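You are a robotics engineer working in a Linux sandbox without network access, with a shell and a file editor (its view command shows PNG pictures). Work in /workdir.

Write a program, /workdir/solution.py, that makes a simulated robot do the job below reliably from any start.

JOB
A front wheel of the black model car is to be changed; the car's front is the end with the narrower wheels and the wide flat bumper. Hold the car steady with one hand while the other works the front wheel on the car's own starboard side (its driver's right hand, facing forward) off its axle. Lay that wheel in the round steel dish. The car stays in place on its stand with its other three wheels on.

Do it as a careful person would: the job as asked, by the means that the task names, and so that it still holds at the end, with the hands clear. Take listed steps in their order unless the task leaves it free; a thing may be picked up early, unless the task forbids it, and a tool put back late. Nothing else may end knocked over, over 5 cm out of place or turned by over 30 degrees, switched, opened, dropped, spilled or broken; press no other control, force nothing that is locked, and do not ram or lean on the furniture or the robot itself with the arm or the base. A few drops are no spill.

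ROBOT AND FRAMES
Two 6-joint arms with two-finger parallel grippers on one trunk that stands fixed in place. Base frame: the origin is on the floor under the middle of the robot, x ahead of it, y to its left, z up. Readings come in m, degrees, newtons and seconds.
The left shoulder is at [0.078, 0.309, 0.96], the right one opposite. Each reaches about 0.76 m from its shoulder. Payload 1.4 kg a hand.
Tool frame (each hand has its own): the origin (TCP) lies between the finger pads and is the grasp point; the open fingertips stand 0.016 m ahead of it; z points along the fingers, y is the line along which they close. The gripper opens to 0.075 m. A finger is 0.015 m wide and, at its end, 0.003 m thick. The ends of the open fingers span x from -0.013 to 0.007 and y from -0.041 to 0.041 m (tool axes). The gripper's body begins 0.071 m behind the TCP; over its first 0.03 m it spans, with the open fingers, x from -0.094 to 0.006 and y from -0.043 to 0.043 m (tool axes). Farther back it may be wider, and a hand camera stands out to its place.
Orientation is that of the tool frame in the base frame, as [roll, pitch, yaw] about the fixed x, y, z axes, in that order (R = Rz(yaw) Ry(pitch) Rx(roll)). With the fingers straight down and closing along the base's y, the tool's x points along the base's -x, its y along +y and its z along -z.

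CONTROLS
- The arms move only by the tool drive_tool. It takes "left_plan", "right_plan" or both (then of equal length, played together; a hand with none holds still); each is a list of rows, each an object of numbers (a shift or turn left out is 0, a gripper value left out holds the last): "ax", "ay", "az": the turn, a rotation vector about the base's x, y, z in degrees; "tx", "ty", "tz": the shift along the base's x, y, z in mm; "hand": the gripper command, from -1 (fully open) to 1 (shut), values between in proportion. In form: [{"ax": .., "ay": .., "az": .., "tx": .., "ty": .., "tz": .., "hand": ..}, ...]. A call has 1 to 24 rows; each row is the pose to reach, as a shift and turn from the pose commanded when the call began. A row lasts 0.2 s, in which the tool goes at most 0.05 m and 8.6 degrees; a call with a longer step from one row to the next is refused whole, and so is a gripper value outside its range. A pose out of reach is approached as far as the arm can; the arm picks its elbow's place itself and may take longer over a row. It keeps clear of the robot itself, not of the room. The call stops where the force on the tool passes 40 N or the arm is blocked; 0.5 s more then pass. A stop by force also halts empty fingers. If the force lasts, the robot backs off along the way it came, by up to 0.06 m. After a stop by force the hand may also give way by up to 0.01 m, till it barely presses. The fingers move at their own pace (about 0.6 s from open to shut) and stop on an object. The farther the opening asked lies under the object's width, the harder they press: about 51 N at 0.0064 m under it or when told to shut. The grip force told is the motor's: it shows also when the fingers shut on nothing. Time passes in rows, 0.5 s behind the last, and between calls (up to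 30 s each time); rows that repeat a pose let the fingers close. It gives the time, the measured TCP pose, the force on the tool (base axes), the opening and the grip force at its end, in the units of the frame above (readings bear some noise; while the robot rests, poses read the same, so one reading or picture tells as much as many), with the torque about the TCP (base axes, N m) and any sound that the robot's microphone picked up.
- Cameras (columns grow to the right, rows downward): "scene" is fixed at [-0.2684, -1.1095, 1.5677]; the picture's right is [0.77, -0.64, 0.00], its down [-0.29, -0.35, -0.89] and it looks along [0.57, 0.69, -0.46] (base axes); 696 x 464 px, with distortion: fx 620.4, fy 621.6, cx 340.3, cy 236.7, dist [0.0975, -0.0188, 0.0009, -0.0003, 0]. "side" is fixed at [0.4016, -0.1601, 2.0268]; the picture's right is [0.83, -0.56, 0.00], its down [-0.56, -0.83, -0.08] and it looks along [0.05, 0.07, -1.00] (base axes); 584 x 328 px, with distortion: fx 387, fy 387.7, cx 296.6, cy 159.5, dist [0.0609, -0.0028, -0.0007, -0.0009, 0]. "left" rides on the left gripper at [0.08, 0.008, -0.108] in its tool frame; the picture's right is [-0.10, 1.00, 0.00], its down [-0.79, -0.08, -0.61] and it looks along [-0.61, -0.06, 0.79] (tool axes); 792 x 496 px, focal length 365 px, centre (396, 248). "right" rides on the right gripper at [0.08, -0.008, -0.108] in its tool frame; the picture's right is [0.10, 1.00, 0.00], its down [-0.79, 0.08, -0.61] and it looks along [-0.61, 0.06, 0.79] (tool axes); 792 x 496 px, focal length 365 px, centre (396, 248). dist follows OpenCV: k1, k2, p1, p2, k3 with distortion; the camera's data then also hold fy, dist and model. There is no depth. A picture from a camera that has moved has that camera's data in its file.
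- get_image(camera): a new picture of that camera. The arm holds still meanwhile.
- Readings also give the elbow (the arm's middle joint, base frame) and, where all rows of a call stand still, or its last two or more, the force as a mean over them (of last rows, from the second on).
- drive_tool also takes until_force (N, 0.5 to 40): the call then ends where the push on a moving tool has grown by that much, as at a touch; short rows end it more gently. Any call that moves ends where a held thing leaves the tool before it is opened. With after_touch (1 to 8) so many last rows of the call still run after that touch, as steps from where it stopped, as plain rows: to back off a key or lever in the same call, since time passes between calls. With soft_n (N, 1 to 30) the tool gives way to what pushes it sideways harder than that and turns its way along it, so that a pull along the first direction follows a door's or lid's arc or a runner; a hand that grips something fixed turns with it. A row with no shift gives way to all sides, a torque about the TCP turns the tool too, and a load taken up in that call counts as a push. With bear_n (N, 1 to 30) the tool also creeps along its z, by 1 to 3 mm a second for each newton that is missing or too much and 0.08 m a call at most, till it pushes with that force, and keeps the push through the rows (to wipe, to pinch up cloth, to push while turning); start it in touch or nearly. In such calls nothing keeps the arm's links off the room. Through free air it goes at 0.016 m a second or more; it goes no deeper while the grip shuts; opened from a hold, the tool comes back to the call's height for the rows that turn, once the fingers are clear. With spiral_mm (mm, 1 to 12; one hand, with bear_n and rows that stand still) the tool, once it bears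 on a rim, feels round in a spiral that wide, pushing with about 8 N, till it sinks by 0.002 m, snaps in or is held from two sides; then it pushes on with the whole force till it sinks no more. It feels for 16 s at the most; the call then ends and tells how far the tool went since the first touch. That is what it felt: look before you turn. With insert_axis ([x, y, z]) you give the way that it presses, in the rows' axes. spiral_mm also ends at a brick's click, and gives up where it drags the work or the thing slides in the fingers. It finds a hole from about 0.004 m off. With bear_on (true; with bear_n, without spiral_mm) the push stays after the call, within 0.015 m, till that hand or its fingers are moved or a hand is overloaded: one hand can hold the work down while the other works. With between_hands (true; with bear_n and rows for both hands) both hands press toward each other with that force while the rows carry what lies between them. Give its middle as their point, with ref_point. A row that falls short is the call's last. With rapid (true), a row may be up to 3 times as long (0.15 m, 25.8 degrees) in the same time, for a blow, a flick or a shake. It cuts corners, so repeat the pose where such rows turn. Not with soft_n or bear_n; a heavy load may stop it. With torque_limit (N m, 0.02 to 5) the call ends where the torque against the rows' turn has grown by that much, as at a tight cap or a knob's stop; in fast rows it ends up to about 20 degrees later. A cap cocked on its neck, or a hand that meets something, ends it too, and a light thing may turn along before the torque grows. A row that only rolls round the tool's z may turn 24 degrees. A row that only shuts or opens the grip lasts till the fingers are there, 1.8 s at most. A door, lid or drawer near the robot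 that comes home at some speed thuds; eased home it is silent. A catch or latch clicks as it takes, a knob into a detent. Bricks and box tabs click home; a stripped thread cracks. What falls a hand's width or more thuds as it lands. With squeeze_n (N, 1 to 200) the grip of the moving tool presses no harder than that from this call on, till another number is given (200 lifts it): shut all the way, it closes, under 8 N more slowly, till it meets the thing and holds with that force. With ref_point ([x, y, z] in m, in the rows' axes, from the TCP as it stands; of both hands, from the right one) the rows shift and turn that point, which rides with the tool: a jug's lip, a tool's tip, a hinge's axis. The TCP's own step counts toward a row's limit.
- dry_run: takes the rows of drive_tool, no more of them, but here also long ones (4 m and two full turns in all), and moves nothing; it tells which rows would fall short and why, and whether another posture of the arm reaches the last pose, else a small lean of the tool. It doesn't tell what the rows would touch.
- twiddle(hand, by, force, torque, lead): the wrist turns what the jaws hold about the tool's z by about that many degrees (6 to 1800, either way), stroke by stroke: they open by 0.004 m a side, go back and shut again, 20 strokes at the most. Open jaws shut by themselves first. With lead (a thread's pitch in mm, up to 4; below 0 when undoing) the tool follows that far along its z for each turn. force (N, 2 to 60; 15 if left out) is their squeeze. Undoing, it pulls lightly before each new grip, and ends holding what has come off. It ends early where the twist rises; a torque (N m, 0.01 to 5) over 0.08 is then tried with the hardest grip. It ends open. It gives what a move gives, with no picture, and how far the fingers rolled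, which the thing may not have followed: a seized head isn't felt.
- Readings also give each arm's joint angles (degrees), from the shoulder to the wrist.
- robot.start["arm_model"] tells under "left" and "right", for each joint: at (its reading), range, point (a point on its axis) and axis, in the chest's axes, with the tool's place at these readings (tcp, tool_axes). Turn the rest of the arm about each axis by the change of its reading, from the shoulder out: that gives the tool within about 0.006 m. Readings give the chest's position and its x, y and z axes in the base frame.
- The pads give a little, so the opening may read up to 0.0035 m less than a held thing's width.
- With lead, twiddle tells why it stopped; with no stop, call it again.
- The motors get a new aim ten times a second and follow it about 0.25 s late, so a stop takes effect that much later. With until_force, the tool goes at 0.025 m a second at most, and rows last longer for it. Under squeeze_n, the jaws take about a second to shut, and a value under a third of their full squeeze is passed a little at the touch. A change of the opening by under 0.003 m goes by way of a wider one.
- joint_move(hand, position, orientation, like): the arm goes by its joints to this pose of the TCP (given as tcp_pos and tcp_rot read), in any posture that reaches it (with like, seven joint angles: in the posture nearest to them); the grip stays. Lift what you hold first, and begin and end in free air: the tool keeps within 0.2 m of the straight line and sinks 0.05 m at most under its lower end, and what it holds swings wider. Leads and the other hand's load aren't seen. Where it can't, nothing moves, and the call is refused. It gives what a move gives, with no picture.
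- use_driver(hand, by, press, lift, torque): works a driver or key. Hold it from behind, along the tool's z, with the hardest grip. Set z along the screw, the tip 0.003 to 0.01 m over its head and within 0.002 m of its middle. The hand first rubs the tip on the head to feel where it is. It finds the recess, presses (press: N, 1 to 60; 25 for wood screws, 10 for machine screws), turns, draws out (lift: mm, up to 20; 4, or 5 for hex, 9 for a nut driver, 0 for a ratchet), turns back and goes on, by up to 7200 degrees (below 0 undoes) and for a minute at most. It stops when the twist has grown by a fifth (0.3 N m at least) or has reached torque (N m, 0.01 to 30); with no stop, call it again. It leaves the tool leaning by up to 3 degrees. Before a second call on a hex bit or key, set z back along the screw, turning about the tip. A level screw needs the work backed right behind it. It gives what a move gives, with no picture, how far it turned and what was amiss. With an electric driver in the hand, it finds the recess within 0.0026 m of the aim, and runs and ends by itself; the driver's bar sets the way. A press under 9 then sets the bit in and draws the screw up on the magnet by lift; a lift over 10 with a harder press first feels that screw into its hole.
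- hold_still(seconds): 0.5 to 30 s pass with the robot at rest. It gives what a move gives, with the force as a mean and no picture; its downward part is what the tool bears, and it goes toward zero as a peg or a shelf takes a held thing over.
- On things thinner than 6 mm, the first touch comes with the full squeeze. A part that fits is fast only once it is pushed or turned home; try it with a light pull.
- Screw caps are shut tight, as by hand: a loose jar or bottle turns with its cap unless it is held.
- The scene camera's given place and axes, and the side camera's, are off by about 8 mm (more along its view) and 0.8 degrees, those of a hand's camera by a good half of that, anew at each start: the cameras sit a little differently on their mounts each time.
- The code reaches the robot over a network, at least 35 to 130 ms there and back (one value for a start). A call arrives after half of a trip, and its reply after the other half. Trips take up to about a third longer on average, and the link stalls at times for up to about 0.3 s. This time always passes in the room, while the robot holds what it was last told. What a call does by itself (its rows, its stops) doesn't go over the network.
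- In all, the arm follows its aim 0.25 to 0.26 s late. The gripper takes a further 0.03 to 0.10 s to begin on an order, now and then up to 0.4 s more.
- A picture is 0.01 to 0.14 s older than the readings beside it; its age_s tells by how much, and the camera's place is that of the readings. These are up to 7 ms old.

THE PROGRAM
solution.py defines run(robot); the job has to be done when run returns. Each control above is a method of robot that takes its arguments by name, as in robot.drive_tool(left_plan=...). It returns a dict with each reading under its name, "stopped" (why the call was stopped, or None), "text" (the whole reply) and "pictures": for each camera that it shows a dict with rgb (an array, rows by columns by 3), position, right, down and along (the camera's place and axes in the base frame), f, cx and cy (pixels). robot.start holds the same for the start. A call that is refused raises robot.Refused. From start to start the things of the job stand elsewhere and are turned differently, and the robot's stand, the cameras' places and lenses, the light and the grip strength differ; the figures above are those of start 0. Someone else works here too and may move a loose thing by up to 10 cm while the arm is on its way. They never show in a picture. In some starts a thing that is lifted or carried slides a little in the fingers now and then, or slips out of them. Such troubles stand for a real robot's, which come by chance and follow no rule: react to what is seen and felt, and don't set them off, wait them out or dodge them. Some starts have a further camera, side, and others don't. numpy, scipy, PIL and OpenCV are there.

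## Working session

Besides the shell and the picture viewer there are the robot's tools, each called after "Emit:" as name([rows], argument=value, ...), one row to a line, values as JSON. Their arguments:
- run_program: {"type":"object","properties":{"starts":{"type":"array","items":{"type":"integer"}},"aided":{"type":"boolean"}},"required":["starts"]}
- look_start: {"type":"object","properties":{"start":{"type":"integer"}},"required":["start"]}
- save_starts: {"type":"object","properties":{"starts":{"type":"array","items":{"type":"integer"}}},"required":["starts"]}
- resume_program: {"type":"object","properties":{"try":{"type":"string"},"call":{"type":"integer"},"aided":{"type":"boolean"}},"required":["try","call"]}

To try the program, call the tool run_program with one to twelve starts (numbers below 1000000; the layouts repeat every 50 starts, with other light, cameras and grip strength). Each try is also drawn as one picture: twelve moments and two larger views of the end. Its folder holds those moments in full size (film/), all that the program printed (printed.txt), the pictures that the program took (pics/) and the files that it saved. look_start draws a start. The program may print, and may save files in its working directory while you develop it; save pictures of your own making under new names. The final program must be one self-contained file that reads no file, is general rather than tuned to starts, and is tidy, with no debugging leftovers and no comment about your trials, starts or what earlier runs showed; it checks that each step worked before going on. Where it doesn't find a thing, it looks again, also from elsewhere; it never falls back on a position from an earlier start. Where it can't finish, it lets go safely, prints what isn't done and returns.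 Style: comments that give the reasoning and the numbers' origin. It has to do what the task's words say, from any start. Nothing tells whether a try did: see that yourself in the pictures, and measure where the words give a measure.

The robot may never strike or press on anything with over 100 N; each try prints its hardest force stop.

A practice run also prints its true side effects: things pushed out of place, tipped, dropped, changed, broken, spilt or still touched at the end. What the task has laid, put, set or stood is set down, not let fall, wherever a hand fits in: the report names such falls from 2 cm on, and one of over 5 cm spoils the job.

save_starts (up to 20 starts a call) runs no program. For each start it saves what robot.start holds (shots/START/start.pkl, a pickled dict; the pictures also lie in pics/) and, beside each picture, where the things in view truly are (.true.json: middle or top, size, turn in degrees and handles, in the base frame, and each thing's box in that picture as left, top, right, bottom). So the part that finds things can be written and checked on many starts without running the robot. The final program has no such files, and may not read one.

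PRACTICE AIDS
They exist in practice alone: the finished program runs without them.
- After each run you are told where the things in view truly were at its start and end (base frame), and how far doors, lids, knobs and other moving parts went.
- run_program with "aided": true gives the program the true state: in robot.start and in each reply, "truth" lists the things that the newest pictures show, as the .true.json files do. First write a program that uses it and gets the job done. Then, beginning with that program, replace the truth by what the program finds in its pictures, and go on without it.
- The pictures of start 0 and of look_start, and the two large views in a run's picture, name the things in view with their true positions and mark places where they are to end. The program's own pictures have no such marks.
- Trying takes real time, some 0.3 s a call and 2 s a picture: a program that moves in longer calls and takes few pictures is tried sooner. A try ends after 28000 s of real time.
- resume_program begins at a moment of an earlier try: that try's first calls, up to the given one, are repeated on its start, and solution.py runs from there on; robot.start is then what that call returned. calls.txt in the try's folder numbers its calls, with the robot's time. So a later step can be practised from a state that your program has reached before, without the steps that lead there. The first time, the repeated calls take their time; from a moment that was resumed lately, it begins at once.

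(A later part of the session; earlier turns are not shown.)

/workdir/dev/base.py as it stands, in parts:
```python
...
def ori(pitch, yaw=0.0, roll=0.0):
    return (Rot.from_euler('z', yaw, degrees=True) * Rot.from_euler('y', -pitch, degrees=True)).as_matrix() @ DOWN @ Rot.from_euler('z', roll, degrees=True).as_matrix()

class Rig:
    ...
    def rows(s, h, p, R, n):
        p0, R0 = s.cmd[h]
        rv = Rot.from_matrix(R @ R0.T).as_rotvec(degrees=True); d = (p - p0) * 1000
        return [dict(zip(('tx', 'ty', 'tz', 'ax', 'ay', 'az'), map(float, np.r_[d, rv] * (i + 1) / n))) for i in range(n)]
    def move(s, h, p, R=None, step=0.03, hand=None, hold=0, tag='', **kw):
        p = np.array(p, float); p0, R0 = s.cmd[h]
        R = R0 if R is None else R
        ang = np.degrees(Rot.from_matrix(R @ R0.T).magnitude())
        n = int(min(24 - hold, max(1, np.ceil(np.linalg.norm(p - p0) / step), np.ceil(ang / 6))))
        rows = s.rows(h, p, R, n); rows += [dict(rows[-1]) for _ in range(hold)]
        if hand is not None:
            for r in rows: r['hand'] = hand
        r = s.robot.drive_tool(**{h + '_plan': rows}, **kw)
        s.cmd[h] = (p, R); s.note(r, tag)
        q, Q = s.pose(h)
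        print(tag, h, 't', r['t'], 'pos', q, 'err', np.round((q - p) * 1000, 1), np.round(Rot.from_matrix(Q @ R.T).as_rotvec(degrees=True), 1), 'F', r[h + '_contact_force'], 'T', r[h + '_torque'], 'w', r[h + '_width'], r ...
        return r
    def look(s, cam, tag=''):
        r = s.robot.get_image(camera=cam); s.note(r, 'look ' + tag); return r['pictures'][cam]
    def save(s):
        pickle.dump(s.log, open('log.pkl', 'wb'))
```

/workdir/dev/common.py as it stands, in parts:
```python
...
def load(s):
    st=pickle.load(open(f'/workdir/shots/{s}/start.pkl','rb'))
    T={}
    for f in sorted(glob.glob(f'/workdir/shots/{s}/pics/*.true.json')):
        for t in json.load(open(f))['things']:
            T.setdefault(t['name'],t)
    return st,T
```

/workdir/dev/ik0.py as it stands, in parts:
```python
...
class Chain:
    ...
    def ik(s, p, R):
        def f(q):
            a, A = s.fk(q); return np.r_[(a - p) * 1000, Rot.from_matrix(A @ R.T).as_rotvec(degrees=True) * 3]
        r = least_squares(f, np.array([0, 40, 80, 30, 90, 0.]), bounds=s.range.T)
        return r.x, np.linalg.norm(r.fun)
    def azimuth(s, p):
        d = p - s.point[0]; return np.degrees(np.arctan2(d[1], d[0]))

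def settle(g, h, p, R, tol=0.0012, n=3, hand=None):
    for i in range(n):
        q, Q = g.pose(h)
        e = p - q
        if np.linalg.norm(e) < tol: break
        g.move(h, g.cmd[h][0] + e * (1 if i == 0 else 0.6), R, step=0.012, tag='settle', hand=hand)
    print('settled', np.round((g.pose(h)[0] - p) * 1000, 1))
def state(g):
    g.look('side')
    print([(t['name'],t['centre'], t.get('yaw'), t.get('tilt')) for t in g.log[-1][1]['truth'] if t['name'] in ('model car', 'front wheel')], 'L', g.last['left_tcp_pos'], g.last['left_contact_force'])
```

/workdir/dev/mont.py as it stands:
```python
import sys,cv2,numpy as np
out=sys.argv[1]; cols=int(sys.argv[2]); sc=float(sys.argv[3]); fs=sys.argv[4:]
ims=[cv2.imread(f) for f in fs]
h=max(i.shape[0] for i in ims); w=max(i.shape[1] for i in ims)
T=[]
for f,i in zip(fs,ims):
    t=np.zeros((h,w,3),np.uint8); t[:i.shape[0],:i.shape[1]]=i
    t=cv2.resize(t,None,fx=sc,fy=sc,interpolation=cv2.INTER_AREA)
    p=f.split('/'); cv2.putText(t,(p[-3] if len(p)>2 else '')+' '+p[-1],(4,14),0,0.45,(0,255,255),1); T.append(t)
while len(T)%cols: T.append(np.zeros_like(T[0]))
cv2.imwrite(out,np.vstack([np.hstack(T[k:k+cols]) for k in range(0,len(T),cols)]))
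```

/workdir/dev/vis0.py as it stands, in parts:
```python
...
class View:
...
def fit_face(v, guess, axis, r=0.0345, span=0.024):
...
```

Emit:
run_program(starts=[3], aided=true)

```text
start 3: the program ran to its end; ended at 23 s after 20 calls; force stops 0; side effects: car is still touched; picture: runs/007_start3/film.png
truly, at the start (base frame, m): model car middle [0.584, 0.069, 0.936], turned -90.0 degrees; right front axle middle [0.472, -0.047, 0.896], turned to -0.0 degrees (shut 0.0, open 360.0); steel parts dish middle [0.603, -0.398, 0.871], turned -8.0 degrees; front wheel middle [0.478, -0.047, 0.896], turned -86.0 degrees; pliers middle [0.496, -0.177, 0.857], turned -153.0 degrees; body clip middle [0.531, -0.096, 0.914], turned -65.0 degrees; pliers handle middle [0.489, -0.208, 0.858], turned to 0.0 degrees (shut 0.0, open 32.0); right body post middle [0.535, -0.095, 0.909], turned to -0.0 degrees (shut -90.0, open 90.0); right front battery strap middle [0.499, 0.04, 0.895], turned -90.0 degrees; right battery plug middle [0.494, 0.06, 0.907], turned 3.0 degrees; car power switch middle [0.54, 0.037, 0.915], slid to 0.0 (shut 0.0, open 0.004); pack A connector middle [0.493, 0.084, 0.907], turned to -0.0 degrees (shut 0.0, open 40.0); rear wheel middle [0.462, 0.244, 0.901], turned -86.0 degrees; battery pack middle [0.488, 0.098, 0.9], turned -87.0 degrees; body clip middle [0.624, -0.087, 0.914], turned -144.0 degrees; left body post middle [0.626, -0.091, 0.909], turned to -0.0 degrees (shut -90.0, open 90.0)
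truly, at the end (base frame, m): model car middle [0.586, 0.069, 0.936], turned -89.0 degrees; right front axle middle [0.474, -0.049, 0.896], turned to 0.0 degrees (shut 0.0, open 360.0); steel parts dish middle [0.603, -0.398, 0.871], turned -8.0 degrees; car power switch middle [0.541, 0.036, 0.915], slid to 0.0 (shut 0.0, open 0.004); right body post middle [0.538, -0.096, 0.909], turned to 0.0 degrees (shut -90.0, open 90.0); body clip middle [0.534, -0.097, 0.914], turned -65.0 degrees; black battery lead middle [0.502, 0.027, 0.909]; left body post middle [0.629, -0.091, 0.909], turned to 0.0 degrees (shut -90.0, open 90.0); red battery lead middle [0.496, 0.027, 0.907]; right steering knuckle middle [0.486, -0.048, 0.896], turned to 0.0 degrees (shut -14.0, open 14.0); right front battery strap middle [0.5, 0.038, 0.895], turned -89.0 degrees; front wheel middle [0.481, -0.049, 0.896], turned -86.0 degrees; cooling fan middle [0.573, 0.085, 0.916], turned to 0.0 degrees (shut 0.0, open 360.0); left steering knuckle middle [0.678, -0.034, 0.896], turned to 0.0 degrees (shut -14.0, open 14.0); car stand middle [0.572, 0.068, 0.863], turned -90.0 degrees; front wheel middle [0.683, -0.034, 0.896], turned 94.0 degrees
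truly, parts that move: right front axle turns from 0 (shut) to 360 (open) degrees: -0 at the start, -0 to -0 on the way, 0 at the end; pliers handle turns from 0 (shut) to 32 (open) degrees: 0 at the start, 0 to 0 on the way, 0 at the end; right body post turns from -90 (shut) to 90 (open) degrees: -0 at the start, -0 to -0 on the way, 0 at the end; car power switch slides from 0 (shut) to 4 (open) mm: 0 at the start, 0 to 0 on the way, 0 at the end; pack A connector turns from 0 (shut) to 40 (open) degrees: -0 at the start, -0 to -0 on the way, -0 at the end; left body post turns from -90 (shut) to 90 (open) degrees: -0 at the start, -0 to -0 on the way, 0 at the end; right steering knuckle turns from -14 (shut) to 14 (open) degrees: 0 at the start, 0 to 0 on the way, 0 at the end; pinion gear turns from 0 (shut) to 360 (open) degrees: -0 at the start, -0 to -0 on the way, -0 at the end
 right t 2.8 pos [ 0.3599 -0.1496  1.0794] err [-0.1  0.4 -0.6] [ 0.2  0.5 -0.1] F [0.6, -2.1, -1.1] T [0.04, 0.01, 0.11] w 0.075 0.0 None []
[[296.6552 195.    ]
 [503.0345 213.    ]] [-0.0011  0.0016  0.009 ] 0.00011427612695850187
 left t 5.8 pos [0.3589 0.1697 1.0815] err [-1.1 -0.3  1.5] [-0.1  0.1 -0.2] F [3.2, -1.3, 4.7] T [0.02, 0.15, 0.02] w 0.075 0.1 None []
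[[286.7857 204.    ]
 [494.8261 185.    ]] [0.0027 0.0049 0.011 ] 0.00021918018228044388
 left t 7.7 pos [0.368  0.1496 1.0805] err [-2.  -0.4  0.5] [-0.2 -0.5  0.1] F [-5.3, 1.6, -5.3] T [0.02, -0.1, 0.08] w 0.075 0.1 None []
 right t 9.8 pos [ 0.3588 -0.054   0.9   ] err [0.6 0.5 4. ] [0.3 0.  0.2] F [0.4, -0.9, 1.9] T [-0.09, 0.07, 0.1] w 0.075 0.1 None []
37 [ 35.6237  52.9949  38.4604  51.5915  92.054  -42.2775]
 left t 12.7 pos [0.4777 0.0406 1.0649] err [-2.1  4.9  0.3] [0.  0.3 0.7] F [-8.6, 6.9, -6.3] T [-0.04, -0.02, 0.04] w 0.075 0.1 None []
 left t 14.2 pos [0.5125 0.0145 1.0126] err [-2.9  1.2  3.9] [-0.2 -0.1  0.4] F [-6.3, 5.9, -3.6] T [0.02, -0.03, 0.05] w 0.075 0.0 None []
 left t 15.3 pos [ 0.537  -0.0018  0.9718] err [-3.9  1.   3.1] [-0.   0.2  0.3] F [0.2, -0.7, 0.1] T [0.08, 0.06, -0.02] w 0.075 0.1 None []
 left t 16.6 pos [ 0.5539 -0.0132  0.9528] err [-2.3 -0.8  3. ] [-0.   0.   0.2] F [-3.2, 2.6, 0.1] T [0.05, 0.0, 0.04] w 0.0 38.6 None []
t: 22.2
left_tcp_pos: [0.5727, -0.0257, 0.9275]
left_tcp_rot: [144.7, 30.0, 93.3]
left_contact_force: [-0.6, -1.0, 10.5]
left_mean force: [1.61, -2.26, 8.93]
left_still pressing with: 20
left_torque: [-0.01, 0.15, 0.01]
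left_width: 0.0
left_gripper_force: 38.3
left_joint angles: [36.0, 45.9, 0.0, 63.3, 25.9, 92.9, -42.2]
left_elbow: [0.23, 0.1771, 1.144]
right_tcp_pos: [0.358, -0.0543, 0.8985]
right_tcp_rot: [179.7, 54.9, -176.4]
right_contact_force: [0.2, -0.9, 1.0]
right_mean force: [0.16, -0.72, 1.87]
right_torque: [-0.05, 0.05, 0.08]
right_width: 0.075
right_gripper_force: 0.2
right_joint angles: [51.7, 4.7, 0.0, 132.6, -1.0, 127.3, 32.6]
right_elbow: [0.0859, -0.2671, 1.2229]
left joints allow a turn about the tool's z of: [70.0, -160.0]
chest position: [-0.0002, 0.0003, 0.96]
chest axes: [[1.0, 0.0, 0.0003], [0.0, 1.0, -0.0001], [-0.0003, 0.0001, 1.0]]
[('model car', [0.586, 0.069, 0.936], -89.0, 0), ('front wheel', [0.481, -0.049, 0.896], -86.0, 90)] L [0.5727, -0.0257, 0.9275] [-0.6, -1.0, 10.5]
```

```bash
cd /workdir; R=runs/007_start3/pics; Q=($(ls $R/*left.png | tail -n +2)); S=($(ls $R/*scene.png | tail -n +2)); D=($(ls $R/*side.png | tail -n +2)); python3 dev/mont.py pics/m1.png 2 0.9 ${Q[1]} ${Q[2]} ${Q[3]} ${Q[4]} ${Q[5]} ${Q[6]} ${S[1]} ${D[0]}
```

```text
(no output)
```

View /workdir/pics/m1.png

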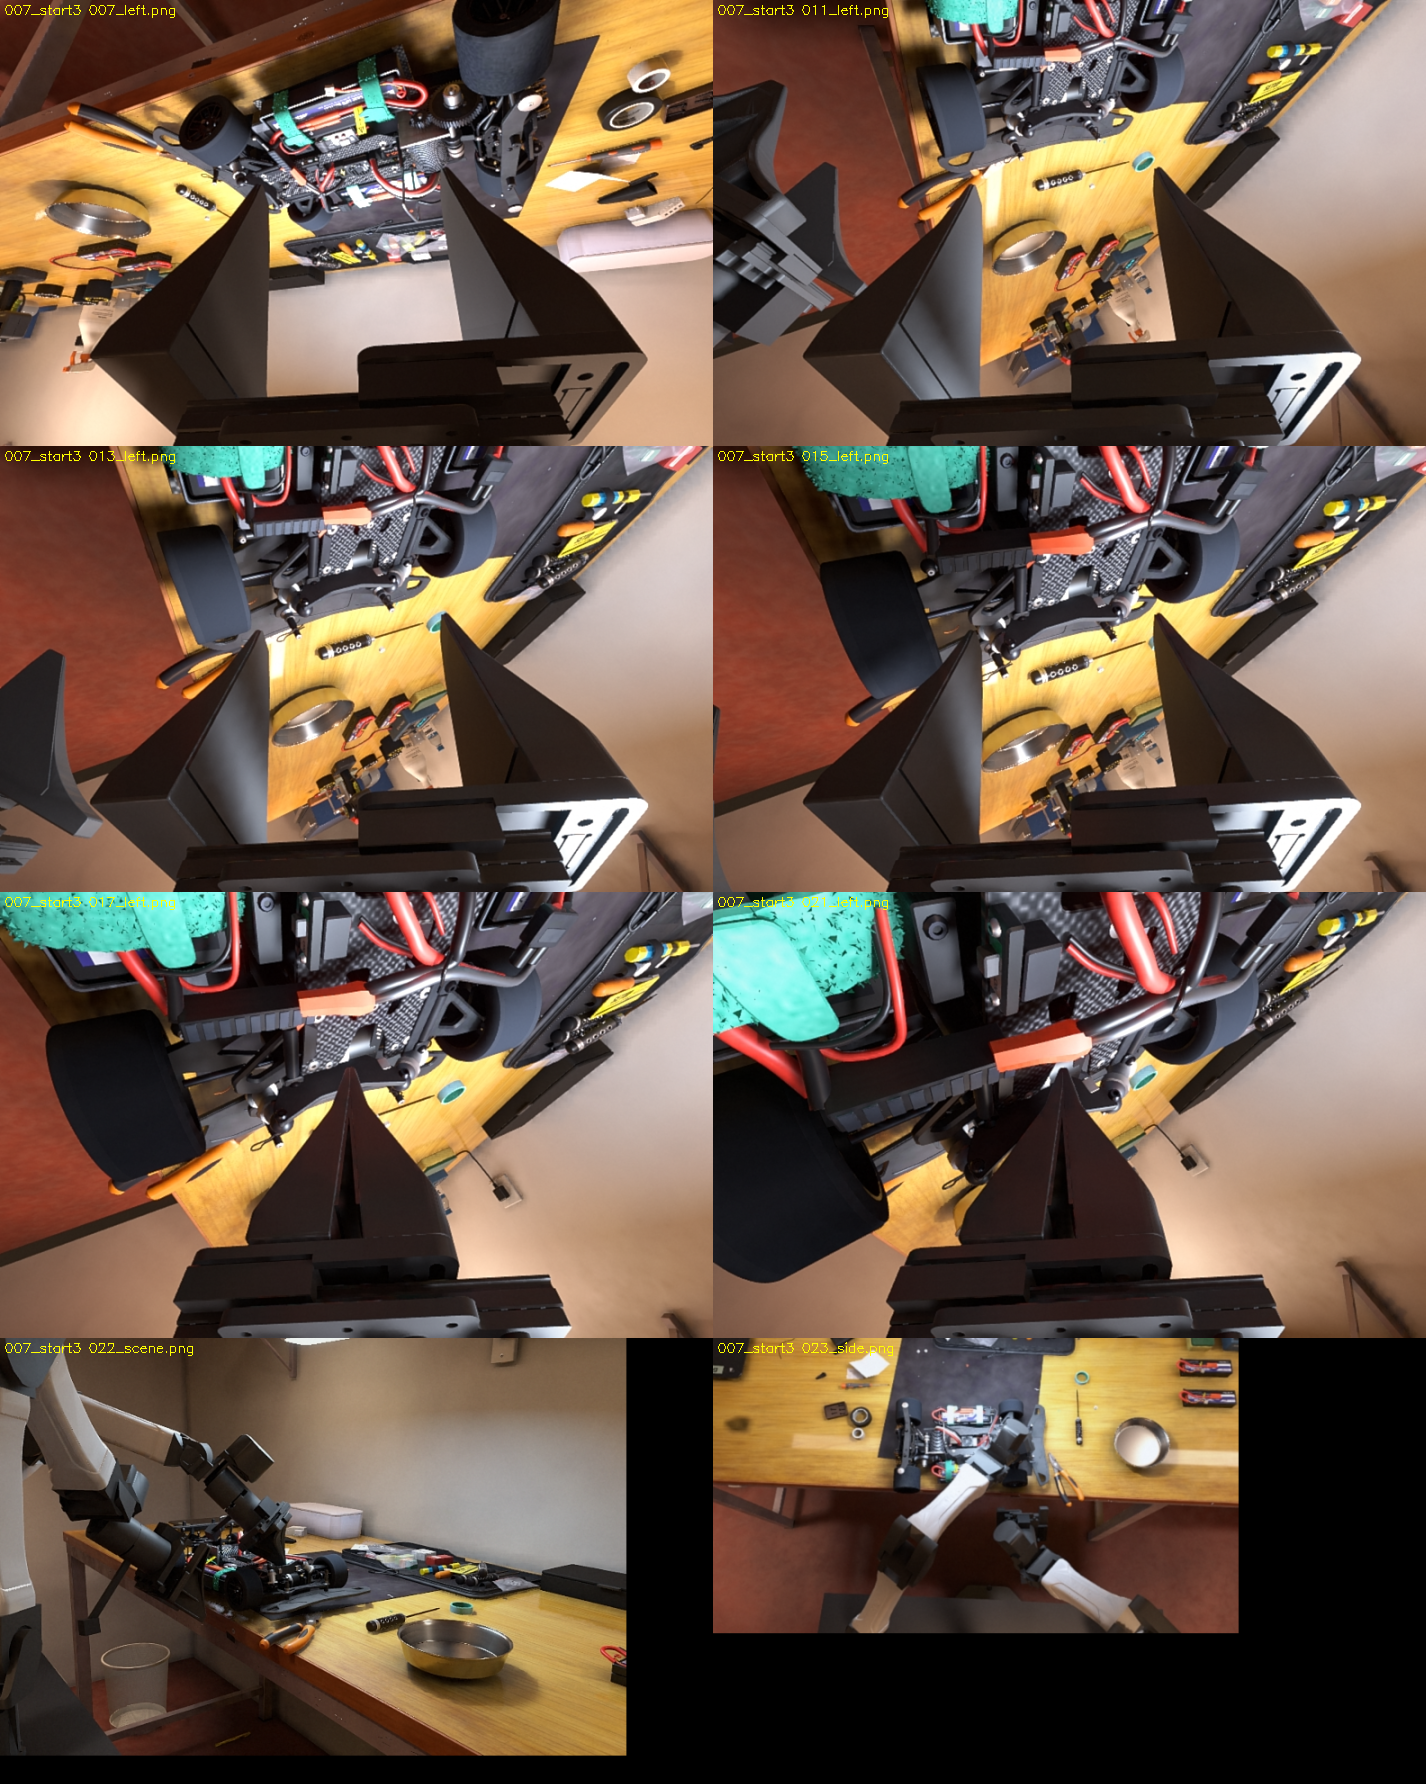

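```bash
cd /workdir && cat dev/base.py dev/vis0.py dev/ik0.py - > solution.py <<'E'

def run(robot):
    np.set_printoptions(precision=4, suppress=True)
    g = Rig(robot)
    w = np.array([0.481, -0.049, 0.896]); m=np.array([-0.0011,0.0016,0.009])
    RC = Rot.from_euler('z', 3.6, degrees=True).as_matrix(); a = RC[:, 0]
    R = ori(55, 3.6)
    face = w - a * 0.0175
    for back in (0.10, 0.03, 0.005, -0.010):
        settle(g, 'right', face - a * back + [0, 0, 0.000], R, n=4)
        v = View(g.look('right'), m)
        face, sc = fit_face(v, face, a, span=0.024 if back > 0.05 else 0.008)
        print('FACE', back, (face - (w - a * 0.0175)) * 1000, sc)
    g.move('right', g.cmd['right'][0], hand=1, hold=3, tag='grip'); g.look('right'); g.look('scene')
    for i in range(11):
        g.move('right', g.cmd['right'][0] - a * 0.006, step=0.003, hold=2, tag='pull'); state(g)
    g.look('right'); g.look('scene'); g.look('left')
    g.save()
E
```

```text
(no output)
```

Emit:
resume_program(try="007_start3", call=20, aided=true)

```text
start 3: the program ran to its end; ended at 54 s after 46 calls; force stops 0; side effects: car is still touched; picture: runs/008_start3/film.png
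truly, at the start (base frame, m): model car middle [0.584, 0.069, 0.936], turned -90.0 degrees; right front axle middle [0.472, -0.047, 0.896], turned to -0.0 degrees (shut 0.0, open 360.0); steel parts dish middle [0.603, -0.398, 0.871], turned -8.0 degrees; front wheel middle [0.478, -0.047, 0.896], turned -86.0 degrees; pliers middle [0.496, -0.177, 0.857], turned -153.0 degrees; body clip middle [0.531, -0.096, 0.914], turned -65.0 degrees; pliers handle middle [0.489, -0.208, 0.858], turned to 0.0 degrees (shut 0.0, open 32.0); right body post middle [0.535, -0.095, 0.909], turned to -0.0 degrees (shut -90.0, open 90.0); right front battery strap middle [0.499, 0.04, 0.895], turned -90.0 degrees; right battery plug middle [0.494, 0.06, 0.907], turned 3.0 degrees; car power switch middle [0.54, 0.037, 0.915], slid to 0.0 (shut 0.0, open 0.004); pack A connector middle [0.493, 0.084, 0.907], turned to -0.0 degrees (shut 0.0, open 40.0); rear wheel middle [0.462, 0.244, 0.901], turned -86.0 degrees; battery pack middle [0.488, 0.098, 0.9], turned -87.0 degrees; body clip middle [0.624, -0.087, 0.914], turned -144.0 degrees; left body post middle [0.626, -0.091, 0.909], turned to -0.0 degrees (shut -90.0, open 90.0)
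truly, at the end (base frame, m): model car middle [0.588, 0.067, 0.936], turned -88.0 degrees; steel parts dish middle [0.603, -0.398, 0.871], turned -8.0 degrees; car power switch middle [0.545, 0.033, 0.915], slid to 0.0 (shut 0.0, open 0.004); right body post middle [0.545, -0.099, 0.909], turned to -0.0 degrees (shut -90.0, open 90.0); left body post middle [0.636, -0.092, 0.909], turned to -0.0 degrees (shut -90.0, open 90.0); body clip middle [0.541, -0.1, 0.914], turned -63.0 degrees; black battery lead middle [0.506, 0.024, 0.909]; red battery lead middle [0.5, 0.023, 0.908]; right front battery strap middle [0.504, 0.034, 0.895], turned -88.0 degrees; left steering knuckle middle [0.683, -0.034, 0.896], turned to 0.0 degrees (shut -14.0, open 14.0); front wheel middle [0.486, -0.053, 0.896], turned -85.0 degrees; cooling fan middle [0.575, 0.083, 0.916], turned to 0.0 degrees (shut 0.0, open 360.0); front wheel middle [0.688, -0.034, 0.896], turned 95.0 degrees; car stand middle [0.574, 0.066, 0.863], turned -89.0 degrees; right battery plug middle [0.499, 0.054, 0.907], turned 5.0 degrees; left front battery strap middle [0.666, 0.055, 0.895], turned -88.0 degrees
truly, parts that move: right front axle turns from 0 (shut) to 360 (open) degrees: -0 at the start, -0 to -0 on the way, 0 at the end; pliers handle turns from 0 (shut) to 32 (open) degrees: 0 at the start, 0 to 0 on the way, 0 at the end; right body post turns from -90 (shut) to 90 (open) degrees: -0 at the start, -0 to -0 on the way, -0 at the end; car power switch slides from 0 (shut) to 4 (open) mm: 0 at the start, 0 to 0 on the way, 0 at the end; pack A connector turns from 0 (shut) to 40 (open) degrees: -0 at the start, -0 to -0 on the way, -0 at the end; left body post turns from -90 (shut)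 to 90 (open) degrees: -0 at the start, -0 to -0 on the way, -0 at the end; pinion gear turns from 0 (shut) to 360 (open) degrees: -0 at the start, -0 to -0 on the way, -0 at the end; spur gear turns from 0 (shut) to 360 (open) degrees: 0 at the start, 0 to 0 on the way, 0 at the end
, 0.896], 95.0, 90)] L [0.583, -0.0278, 0.9266] [-3.3, 1.1, 10.5]
pull right t 45.2 pos [ 0.3962 -0.0474  0.9056] err [-306.2  -23.2  -32.8] [-0.  -0.2  0.2] F [3.7, 2.5, -0.2] T [0.02, 0.0, 0.05] w 0.0 38.2 None []
[('model car', [0.588, 0.067, 0.936], -88.0, 0), ('front wheel', [0.485, -0.052, 0.896], -85.0, 90), ('front wheel', [0.687, -0.034, 0.896], 95.0, 90)] L [0.5832, -0.0279, 0.9266] [-2.4, 2.3, 9.6]
pull right t 46.6 pos [ 0.3897 -0.0489  0.905 ] err [-306.7  -24.4  -33.4] [-0.2 -0.1  0.2] F [3.4, 1.9, -0.2] T [0.02, 0.01, 0.07] w 0.0 38.8 None []
[('model car', [0.588, 0.067, 0.936], -88.0, 0), ('front wheel', [0.485, -0.053, 0.896], -85.0, 90), ('front wheel', [0.688, -0.034, 0.896], 95.0, 90)] L [0.5834, -0.028, 0.9267] [-2.4, 1.1, 9.8]
pull right t 48.1 pos [ 0.384  -0.0493  0.9055] err [-306.4  -24.4  -32.9] [-0.1 -0.1  0.1] F [3.0, 1.8, -0.6] T [0.04, 0.03, 0.06] w 0.0 38.5 None []
[('model car', [0.588, 0.067, 0.936], -88.0, 0), ('front wheel', [0.486, -0.053, 0.896], -85.0, 90), ('front wheel', [0.688, -0.034, 0.896], 95.0, 90)] L [0.5835, -0.0281, 0.9267] [-3.2, 1.8, 9.7]
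pull right t 49.6 pos [ 0.3774 -0.0491  0.9053] err [-307.1  -23.8  -33.1] [-0.2 -0.1  0.2] F [2.4, 1.7, -0.9] T [0.04, -0.03, 0.04] w 0.0 38.5 None []
[('model car', [0.588, 0.067, 0.936], -88.0, 0), ('front wheel', [0.486, -0.053, 0.896], -85.0, 90), ('front wheel', [0.688, -0.034, 0.896], 95.0, 90)] L [0.5837, -0.0282, 0.9267] [-3.4, 2.0, 9.2]
pull right t 51.1 pos [ 0.3715 -0.05    0.9054] err [-307.   -24.3  -33. ] [-0.2 -0.1  0.2] F [3.6, 2.3, -1.3] T [0.01, 0.0, 0.07] w 0.0 38.2 None []
[('model car', [0.588, 0.067, 0.936], -88.0, 0), ('front wheel', [0.486, -0.053, 0.896], -85.0, 90), ('front wheel', [0.688, -0.034, 0.896], 95.0, 90)] L [0.5838, -0.0283, 0.9267] [-3.2, 1.9, 9.9]
pull right t 52.6 pos [ 0.365  -0.0501  0.9057] err [-307.5  -24.1  -32.7] [-0.1 -0.1  0.1] F [3.1, 1.8, -0.4] T [0.02, 0.02, 0.04] w 0.0 38.7 None []
[('model car', [0.588, 0.067, 0.936], -88.0, 0), ('front wheel', [0.486, -0.053, 0.896], -85.0, 90), ('front wheel', [0.688, -0.034, 0.896], 95.0, 90)] L [0.584, -0.0282, 0.9267] [-3.4, 1.7, 8.7]
pull right t 54.1 pos [ 0.3596 -0.0502  0.9066] err [-306.9  -23.8  -31.8] [-0.  -0.2  0.1] F [2.0, 1.3, -0.2] T [-0.02, 0.02, 0.05] w 0.0 38.2 None []
[('model car', [0.588, 0.067, 0.936], -88.0, 0), ('front wheel', [0.486, -0.053, 0.896], -85.0, 90), ('front wheel', [0.688, -0.034, 0.896], 95.0, 90)] L [0.5841, -0.0283, 0.9267] [-3.1, 2.5, 9.2]
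```

```bash
cd /workdir; head -12 runs/008_start3/printed.txt | cut -c1-150; python3 -c "
import pickle
L=pickle.load(open('runs/008_start3/log.pkl','rb'))
base=set(L[0][1])
for t,r in L[1:12]:
    print(t,{k:v for k,v in r.items() if k not in base and 'allow' not in k and k!='taken'})
"
```

```text
settle right t 23.7 pos [ 0.3623 -0.0557  0.8961] err [-1.4  0.7  0.1] [ 0.2 -0.1 -0.1] F [-1.2, -0.5, 2.1] T [-0.01, -0.01, -0.02] w 0.075 0.2 None [
settle right t 24.5 pos [ 0.3632 -0.0561  0.8959] err [-1.4  0.7 -0. ] [ 0.2 -0.2 -0.3] F [-1.6, -1.0, 1.9] T [-0.03, 0.02, -0.05] w 0.075 0.0 None []
settled [-0.5  0.3 -0.1]
FACE 0.1 [ 2.3558  6.8624 17.8741] 0.40039509534835815
settle right t 26.6 pos [ 0.4216 -0.0478  0.9097] err [-15.7  -2.   -4.2] [ 0.3 -0.6 -0.5] F [-4.9, -3.3, -0.9] T [0.06, -0.1, -0.06] w 0.075 0.0 None
settle right t 27.4 pos [ 0.4217 -0.0478  0.9098] err [-24.3  -3.6  -6.6] [ 0.4 -0.6 -0.4] F [-3.2, -1.8, -0.8] T [0.05, -0.08, -0.04] w 0.075 0.2 Non
settle right t 28.2 pos [ 0.4218 -0.0478  0.9099] err [-32.7  -5.2  -9. ] [ 0.4 -0.6 -0.4] F [-2.9, -3.0, 0.0] T [0.03, -0.03, -0.05] w 0.075 0.0 None
settle right t 29.0 pos [ 0.4218 -0.0478  0.9099] err [-41.2  -6.8 -11.3] [ 0.4 -0.6 -0.4] F [-3.0, -1.9, 0.3] T [0.05, -0.07, -0.05] w 0.075 0.1 None
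settled [-14.1  -2.7  -4. ]
FACE 0.03 [ 3.8992  5.7324 17.0426] 0.5835941433906555
settle right t 29.9 pos [ 0.4219 -0.0478  0.9099] err [-81.7  -9.9 -14.5] [ 0.4 -0.6 -0.4] F [-3.0, -1.5, 0.4] T [0.05, -0.05, -0.07] w 0.075 0.1 None
settle right t 30.7 pos [ 0.4219 -0.0478  0.91  ] err [-106.1  -11.8  -16.3] [ 0.4 -0.6 -0.4] F [-2.4, -2.0, 0.9] T [0.07, -0.06, -0.09] w 0.075 0.1 N
settle {}
settle {}
look  {}
settle {'right hand out of reach, approached as far as the arm can': 'row 6 (row 6: the arm would meet the other arm; short by 0.004 m and 0.0 degrees)'}
settle {'right hand out of reach, approached as far as the arm can': 'row 1 (row 1: the arm would meet the other arm; short by 0.009 m and 0.0 degrees)'}
settle {'right hand out of reach, approached as far as the arm can': 'row 1 (row 1: the arm would meet the other arm; short by 0.009 m and 0.0 degrees)'}
settle {'right hand out of reach, approached as far as the arm can': 'row 1 (row 1: the arm would meet the other arm; short by 0.009 m and 0.0 degrees)'}
look  {}
settle {'right hand out of reach, approached as far as the arm can': 'row 1 (row 1: the arm would meet the other arm; short by 0.01 m and 0.0 degrees)'}
settle {'right hand out of reach, approached as far as the arm can': 'row 1 (row 1: the arm would meet the other arm; short by 0.008 m and 0.0 degrees)'}
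settle {'right hand out of reach, approached as far as the arm can': 'row 1 (row 1: the arm would meet the other arm; short by 0.008 m and 0.0 degrees)'}
```

```bash
cd /workdir && cat dev/base.py dev/vis0.py dev/ik0.py - > solution.py <<'E'

def row(g, h, p, R):
    return g.rows(h, np.array(p), R, 1)[0]
def run(robot):
    np.set_printoptions(precision=3, suppress=True)
    g = Rig(robot)
    w = np.array(g.T['front wheel']['centre'])
    RC = Rot.from_euler('z', 3.6, degrees=True).as_matrix(); a = RC[:, 0]
    g.move('right', w - a * 0.14+[0,-0.05,0.02], ori(55, 3.6))
    g.move('left', [0.37, 0.15, 1.08], ori(28, -15))
    ch = Chain(robot.start, 'left'); first=True
    for sp in ([0.088, 0.024, 0.016],[0.125, 0.025, 0.016],[0.075, 0.13, 0.016]):
      for roll in (0,20,45,90):
        spot = w + RC @ sp
        for pitch in range(10, 70, 2):
            RL = ori(pitch, ch.azimuth(spot), roll); tcp = spot - RL[:, 2] * 0.016
            q, e = ch.ik(tcp + [0, 0, 0.03], RL)
            if e < 0.5 and q[2] > 33 and q[3] < 84: break
        out=[]
        for pr, tw in ((55,0),(55,30),(70,0),(70,30),(85,0),(85,30)):
            R = Rot.from_rotvec(a*tw,degrees=True).as_matrix() @ ori(pr, 3.6)
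            xs=np.arange(-0.09,0.041,0.01)
            r = robot.dry_run(left_plan=[row(g,'left',tcp,RL)]*(len(xs)+1), right_plan=[row(g,'right',w-a*0.12,R)]+[row(g,'right',w+a*x,R) for x in xs])
            if first: print(r['text'][:600]); first=False
            import re
            m=re.search(r'row (\d+)[^;]*other arm',r['text'])
            out.append((pr,tw,int(round(1000*xs[max(0,int(m[1])-2)])) if m else 'ok'))
            g.log.append(('dry',r))
        print(sp,roll,pitch,out)
    g.save()
E
```

```text
(no output)
```

Emit:
run_program(starts=[41,25], aided=true)

```text
start 41: the program ran to its end; ended at 18 s after 74 calls; force stops 0; side effects: none; picture: runs/009_start41/film.png
truly, at the start (base frame, m): model car middle [0.634, 0.019, 0.936], turned -90.0 degrees; right front axle middle [0.522, -0.098, 0.896], turned to -0.0 degrees (shut 0.0, open 360.0); steel parts dish middle [0.655, -0.466, 0.871], turned 108.0 degrees; front wheel middle [0.528, -0.097, 0.896], turned -86.0 degrees; right steering knuckle middle [0.534, -0.097, 0.896], turned to 0.0 degrees (shut -14.0, open 14.0); pliers middle [0.546, -0.227, 0.857], turned -153.0 degrees; body clip middle [0.581, -0.146, 0.914], turned -65.0 degrees; red battery lead middle [0.544, -0.021, 0.908]; right rear axle middle [0.508, 0.194, 0.901], turned to -0.0 degrees (shut 0.0, open 360.0); rear wheel middle [0.512, 0.194, 0.901], turned -86.0 degrees; black battery lead middle [0.55, -0.021, 0.909]; right body post middle [0.585, -0.145, 0.909], turned to -0.0 degrees (shut -90.0, open 90.0); pliers handle middle [0.539, -0.258, 0.858], turned to 0.0 degrees (shut 0.0, open 32.0); right front battery strap middle [0.549, -0.01, 0.895], turned -90.0 degrees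; right battery plug middle [0.544, 0.01, 0.907], turned 3.0 degrees; right rear battery strap middle [0.543, 0.083, 0.896], turned -90.0 degrees
truly, at the end (base frame, m): model car middle [0.634, 0.019, 0.936], turned -90.0 degrees; right front axle middle [0.522, -0.098, 0.896], turned to -0.0 degrees (shut 0.0, open 360.0); steel parts dish middle [0.655, -0.466, 0.871], turned 108.0 degrees; front wheel middle [0.528, -0.097, 0.896], turned -86.0 degrees; right steering knuckle middle [0.534, -0.097, 0.896], turned to 0.0 degrees (shut -14.0, open 14.0); pliers middle [0.546, -0.227, 0.857], turned -153.0 degrees; pliers handle middle [0.539, -0.258, 0.858], turned to 0.0 degrees (shut 0.0, open 32.0); right body post middle [0.585, -0.145, 0.909], turned to -0.0 degrees (shut -90.0, open 90.0); red battery lead middle [0.544, -0.021, 0.908]; black battery lead middle [0.55, -0.021, 0.909]; right front battery strap middle [0.549, -0.01, 0.895], turned -90.0 degrees; right battery plug middle [0.544, 0.01, 0.907], turned 3.0 degrees; rear wheel middle [0.512, 0.194, 0.901], turned -86.0 degrees; pack A connector middle [0.543, 0.034, 0.907], turned to -0.0 degrees (shut 0.0, open 40.0); battery pack middle [0.538, 0.048, 0.9], turned -87.0 degrees; right rear battery strap middle [0.543, 0.083, 0.896], turned -90.0 degrees
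truly, parts that move: right front axle turns from 0 (shut) to 360 (open) degrees: -0 at the start, -0 to -0 on the way, -0 at the end; right steering knuckle turns from -14 (shut) to 14 (open) degrees: 0 at the start, 0 to 0 on the way, 0 at the end; right rear axle turns from 0 (shut) to 360 (open) degrees: -0 at the start, -0 to -0 on the way, -0 at the end; right body post turns from -90 (shut) to 90 (open) degrees: -0 at the start, -0 to -0 on the way, -0 at the end; pliers handle turns from 0 (shut) to 32 (open) degrees: 0 at the start, 0 to 0 on the way, 0 at the end; pack A connector turns from 0 (shut) to 40 (open) degrees: -0 at the start, -0 to -0 on the way, -0 at the end
 right t 2.6 pos [ 0.389 -0.155  0.92 ] err [0.5 0.7 3.8] [ 0.5 -0.2 -0.1] F [1.6, 0.3, 2.6] T [0.01, 0.12, 0.0] w 0.0749 0.0 None []
 left t 4.4 pos [0.366 0.148 1.073] err [-3.5 -1.7 -7.2] [0.7 1.2 0.2] F [-2.0, 0.2, -3.0] T [-0.04, 0.08, 0.0] w 0.0749 0.0 None []
every row is in reach
[0.088, 0.024, 0.016] 0 52 [(55, 0, 'ok'), (55, 30, 'ok'), (70, 0, 'ok'), (70, 30, 'ok'), (85, 0, 'ok'), (85, 30, 'ok')]
[0.088, 0.024, 0.016] 20 50 [(55, 0, 'ok'), (55, 30, 'ok'), (70, 0, 'ok'), (70, 30, 'ok'), (85, 0, 'ok'), (85, 30, 'ok')]
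[0.088, 0.024, 0.016] 45 48 [(55, 0, -10), (55, 30, 'ok'), (70, 0, 'ok'), (70, 30, 'ok'), (85, 0, 'ok'), (85, 30, 'ok')]
[0.088, 0.024, 0.016] 90 42 [(55, 0, -50), (55, 30, 'ok'), (70, 0, -10), (70, 30, 'ok'), (85, 0, 'ok'), (85, 30, 'ok')]
[0.125, 0.025, 0.016] 0 58 [(55, 0, 'ok'), (55, 30, 'ok'), (70, 0, 'ok'), (70, 30, 'ok'), (85, 0, 'ok'), (85, 30, 'ok')]
[0.125, 0.025, 0.016] 20 58 [(55, 0, 10), (55, 30, 'ok'), (70, 0, 'ok'), (70, 30, 'ok'), (85, 0, 'ok'), (85, 30, 'ok')]
[0.125, 0.025, 0.016] 45 56 [(55, 0, -10), (55, 30, 'ok'), (70, 0, 20), (70, 30, 'ok'), (85, 0, 'ok'), (85, 30, 'ok')]
[0.125, 0.025, 0.016] 90 50 [(55, 0, -40), (55, 30, 'ok'), (70, 0, -10), (70, 30, 'ok'), (85, 0, 30), (85, 30, 'ok')]
[0.075, 0.13, 0.016] 0 36 [(55, 0, 'ok'), (55, 30, 'ok'), (70, 0, 'ok'), (70, 30, 'ok'), (85, 0, 'ok'), (85, 30, 'ok')]
[0.075, 0.13, 0.016] 20 36 [(55, 0, 'ok'), (55, 30, 'ok'), (70, 0, 'ok'), (70, 30, 'ok'), (85, 0, 'ok'), (85, 30, 'ok')]
[0.075, 0.13, 0.016] 45 34 [(55, 0, 'ok'), (55, 30, 'ok'), (70, 0, 'ok'), (70, 30, 'ok'), (85, 0, 'ok'), (85, 30, 'ok')]
[0.075, 0.13, 0.016] 90 28 [(55, 0, 'ok'), (55, 30, 'ok'), (70, 0, 'ok'), (70, 30, 'ok'), (85, 0, 'ok'), (85, 30, 'ok')]

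start 25: the program ran to its end; ended at 14 s after 74 calls; force stops 0; side effects: none; picture: runs/009_start25/film.png
truly, at the start (base frame, m): model car middle [0.534, 0.119, 0.936], turned -90.0 degrees; steel parts dish middle [0.474, -0.369, 0.871], turned 14.0 degrees; pack A connector middle [0.443, 0.134, 0.907], turned to -0.0 degrees (shut 0.0, open 40.0); right rear battery strap middle [0.443, 0.183, 0.896], turned -90.0 degrees; right battery plug middle [0.444, 0.11, 0.907], turned 4.0 degrees; battery pack middle [0.438, 0.148, 0.9], turned -86.0 degrees; red battery lead middle [0.444, 0.079, 0.908]; right front battery strap middle [0.449, 0.09, 0.895], turned -90.0 degrees; rear wheel middle [0.412, 0.294, 0.901], turned -86.0 degrees; black battery lead middle [0.45, 0.079, 0.909]; pinion gear middle [0.473, 0.218, 0.91], turned to -0.0 degrees (shut 0.0, open 360.0); spur gear middle [0.468, 0.251, 0.906], turned to 0.0 degrees (shut 0.0, open 360.0); front wheel middle [0.428, 0.003, 0.896], turned -86.0 degrees; pliers middle [0.446, -0.127, 0.857], turned -153.0 degrees; car power switch middle [0.49, 0.087, 0.915], slid to 0.0 (shut 0.0, open 0.004); body clip middle [0.481, -0.046, 0.914], turned -65.0 degrees
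truly, at the end (base frame, m): model car middle [0.534, 0.119, 0.936], turned -90.0 degrees; right front axle middle [0.422, 0.003, 0.896], turned to -0.0 degrees (shut 0.0, open 360.0); steel parts dish middle [0.474, -0.369, 0.871], turned 14.0 degrees; front wheel middle [0.428, 0.003, 0.896], turned -86.0 degrees; pliers middle [0.446, -0.127, 0.857], turned -153.0 degrees; right steering knuckle middle [0.434, 0.003, 0.896], turned to 0.0 degrees (shut -14.0, open 14.0); pliers handle middle [0.439, -0.158, 0.858], turned to 0.0 degrees (shut 0.0, open 32.0); pack A connector middle [0.443, 0.134, 0.907], turned to -0.0 degrees (shut 0.0, open 40.0); right battery plug middle [0.444, 0.11, 0.907], turned 4.0 degrees; right rear battery strap middle [0.443, 0.183, 0.896], turned -90.0 degrees; right body post middle [0.485, -0.045, 0.909], turned to -0.0 degrees (shut -90.0, open 90.0); red battery lead middle [0.444, 0.079, 0.908]; black battery lead middle [0.45, 0.079, 0.909]; battery pack middle [0.438, 0.148, 0.9], turned -86.0 degrees; right front battery strap middle [0.449, 0.09, 0.895], turned -90.0 degrees; pinion gear middle [0.473, 0.218, 0.91], turned to -0.0 degrees (shut 0.0, open 360.0)
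truly, parts that move: pack A connector turns from 0 (shut) to 40 (open) degrees: -0 at the start, -0 to -0 on the way, -0 at the end; pinion gear turns from 0 (shut) to 360 (open) degrees: -0 at the start, -0 to -0 on the way, -0 at the end; spur gear turns from 0 (shut) to 360 (open) degrees: 0 at the start, 0 to 0 on the way, 0 at the end; car power switch slides from 0 (shut) to 4 (open) mm: 0 at the start, 0 to 0 on the way, 0 at the end; pliers handle turns from 0 (shut) to 32 (open) degrees: 0 at the start, 0 to 0 on the way, 0 at the end; right body post turns from -90 (shut) to 90 (open) degrees: -0 at the start, -0 to -0 on the way, -0 at the end; right front axle turns from 0 (shut) to 360 (open) degrees: -0 at the start, -0 to -0 on the way, -0 at the end; right steering knuckle turns from -14 (shut) to 14 (open) degrees: 0 at the start, 0 to 0 on the way, 0 at the end
 right t 2.6 pos [ 0.289 -0.054  0.92 ] err [0.5 1.8 3.8] [ 1.   0.  -0.4] F [0.2, -0.4, 3.0] T [-0.02, 0.1, 0.03] w 0.075 0.0 None []
 left t 4.4 pos [0.367 0.151 1.073] err [-2.7  0.9 -6.6] [0.5 1.5 0.5] F [0.2, -0.3, -2.6] T [0.01, 0.08, 0.04] w 0.075 0.0 None []
every row is in reach
[0.088, 0.024, 0.016] 0 24 [(55, 0, 'ok'), (55, 30, 'ok'), (70, 0, 'ok'), (70, 30, 'ok'), (85, 0, 'ok'), (85, 30, 'ok')]
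[0.088, 0.024, 0.016] 20 22 [(55, 0, 'ok'), (55, 30, 'ok'), (70, 0, 'ok'), (70, 30, 'ok'), (85, 0, 'ok'), (85, 30, 'ok')]
[0.088, 0.024, 0.016] 45 20 [(55, 0, 'ok'), (55, 30, 'ok'), (70, 0, 'ok'), (70, 30, 'ok'), (85, 0, 'ok'), (85, 30, 'ok')]
[0.088, 0.024, 0.016] 90 14 [(55, 0, 40), (55, 30, 'ok'), (70, 0, 'ok'), (70, 30, 'ok'), (85, 0, 'ok'), (85, 30, 'ok')]
[0.125, 0.025, 0.016] 0 30 [(55, 0, 'ok'), (55, 30, 'ok'), (70, 0, 'ok'), (70, 30, 'ok'), (85, 0, 'ok'), (85, 30, 'ok')]
[0.125, 0.025, 0.016] 20 28 [(55, 0, 'ok'), (55, 30, 'ok'), (70, 0, 'ok'), (70, 30, 'ok'), (85, 0, 'ok'), (85, 30, 'ok')]
[0.125, 0.025, 0.016] 45 26 [(55, 0, 'ok'), (55, 30, 'ok'), (70, 0, 'ok'), (70, 30, 'ok'), (85, 0, 'ok'), (85, 30, 'ok')]
[0.125, 0.025, 0.016] 90 20 [(55, 0, 'ok'), (55, 30, 'ok'), (70, 0, 'ok'), (70, 30, 'ok'), (85, 0, 'ok'), (85, 30, 'ok')]
[0.075, 0.13, 0.016] 0 10 [(55, 0, 'ok'), (55, 30, 'ok'), (70, 0, 'ok'), (70, 30, 'ok'), (85, 0, 'ok'), (85, 30, 'ok')]
[0.075, 0.13, 0.016] 20 10 [(55, 0, 'ok'), (55, 30, 'ok'), (70, 0, 'ok'), (70, 30, 'ok'), (85, 0, 'ok'), (85, 30, 'ok')]
[0.075, 0.13, 0.016] 45 10 [(55, 0, 'ok'), (55, 30, 'ok'), (70, 0, 'ok'), (70, 30, 'ok'), (85, 0, 'ok'), (85, 30, 'ok')]
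[0.075, 0.13, 0.016] 90 10 [(55, 0, 'ok'), (55, 30, 'ok'), (70, 0, 'ok'), (70, 30, 'ok'), (85, 0, 'ok'), (85, 30, 'ok')]
```

```bash
cd /workdir && sed -i 's/^        s.cmd\[h\] = (p, R); s.note(r, tag)/        s.cmd[h] = (p, R); s.note(r, tag); [print("!!", k, r[k]) for k in r if "reach" in k or "sound" in k or "heard" in k]/' dev/base.py && cat dev/base.py dev/vis0.py dev/ik0.py - > solution.py <<'E'

def run(robot):
    np.set_printoptions(precision=4, suppress=True)
    g = Rig(robot)
    w = np.array(g.T['front wheel']['centre'])
    RC = Rot.from_euler('z', 3.6, degrees=True).as_matrix(); a = RC[:, 0]
    m=np.array([-0.0011,0.0016,0.009])
    g.move('left', [0.37, 0.15, 1.08], ori(28, -15))
    R = Rot.from_rotvec(a*25,degrees=True).as_matrix() @ ori(62, 3.6)
    g.move('right', w - a * 0.12, R)
    ch = Chain(robot.start, 'left')
    spot = w + RC @ [0.088, 0.032, 0.016]
    RL = ori(40, ch.azimuth(spot), 35)
    tcp = spot - RL[:, 2] * 0.016
    g.move('left', tcp - RL[:, 2] * 0.08 + [0, 0, 0.02], RL, hand=1)
    g.move('left', tcp + [0, 0, 0.025], RL, hand=1, hold=2); g.look('left')
    for i in range(9):
        g.move('left', g.cmd['left'][0] - [0,0,0.01], step=0.004, tag='press')
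        if i%3==2: state(g)
    g.look('left')
    face = w - a * 0.0175
    for back in (0.10, 0.03, 0.005, -0.010):
        settle(g, 'right', face - a * back + [0, 0, 0.000], R, n=4)
        v = View(g.look('right'), m)
        face, sc = fit_face(v, face, a, span=0.024 if back > 0.05 else 0.008)
        print('FACE', back, (face - (w - a * 0.0175)) * 1000, sc)
    g.move('right', g.cmd['right'][0], hand=1, hold=3, tag='grip'); g.look('right'); g.look('scene')
    for i in range(11):
        g.move('right', g.cmd['right'][0] - a * 0.006, step=0.003, hold=2, tag='pull'); state(g)
    g.look('right'); g.look('scene'); g.look('left')
    g.save()
E
```

```text
(no output)
```

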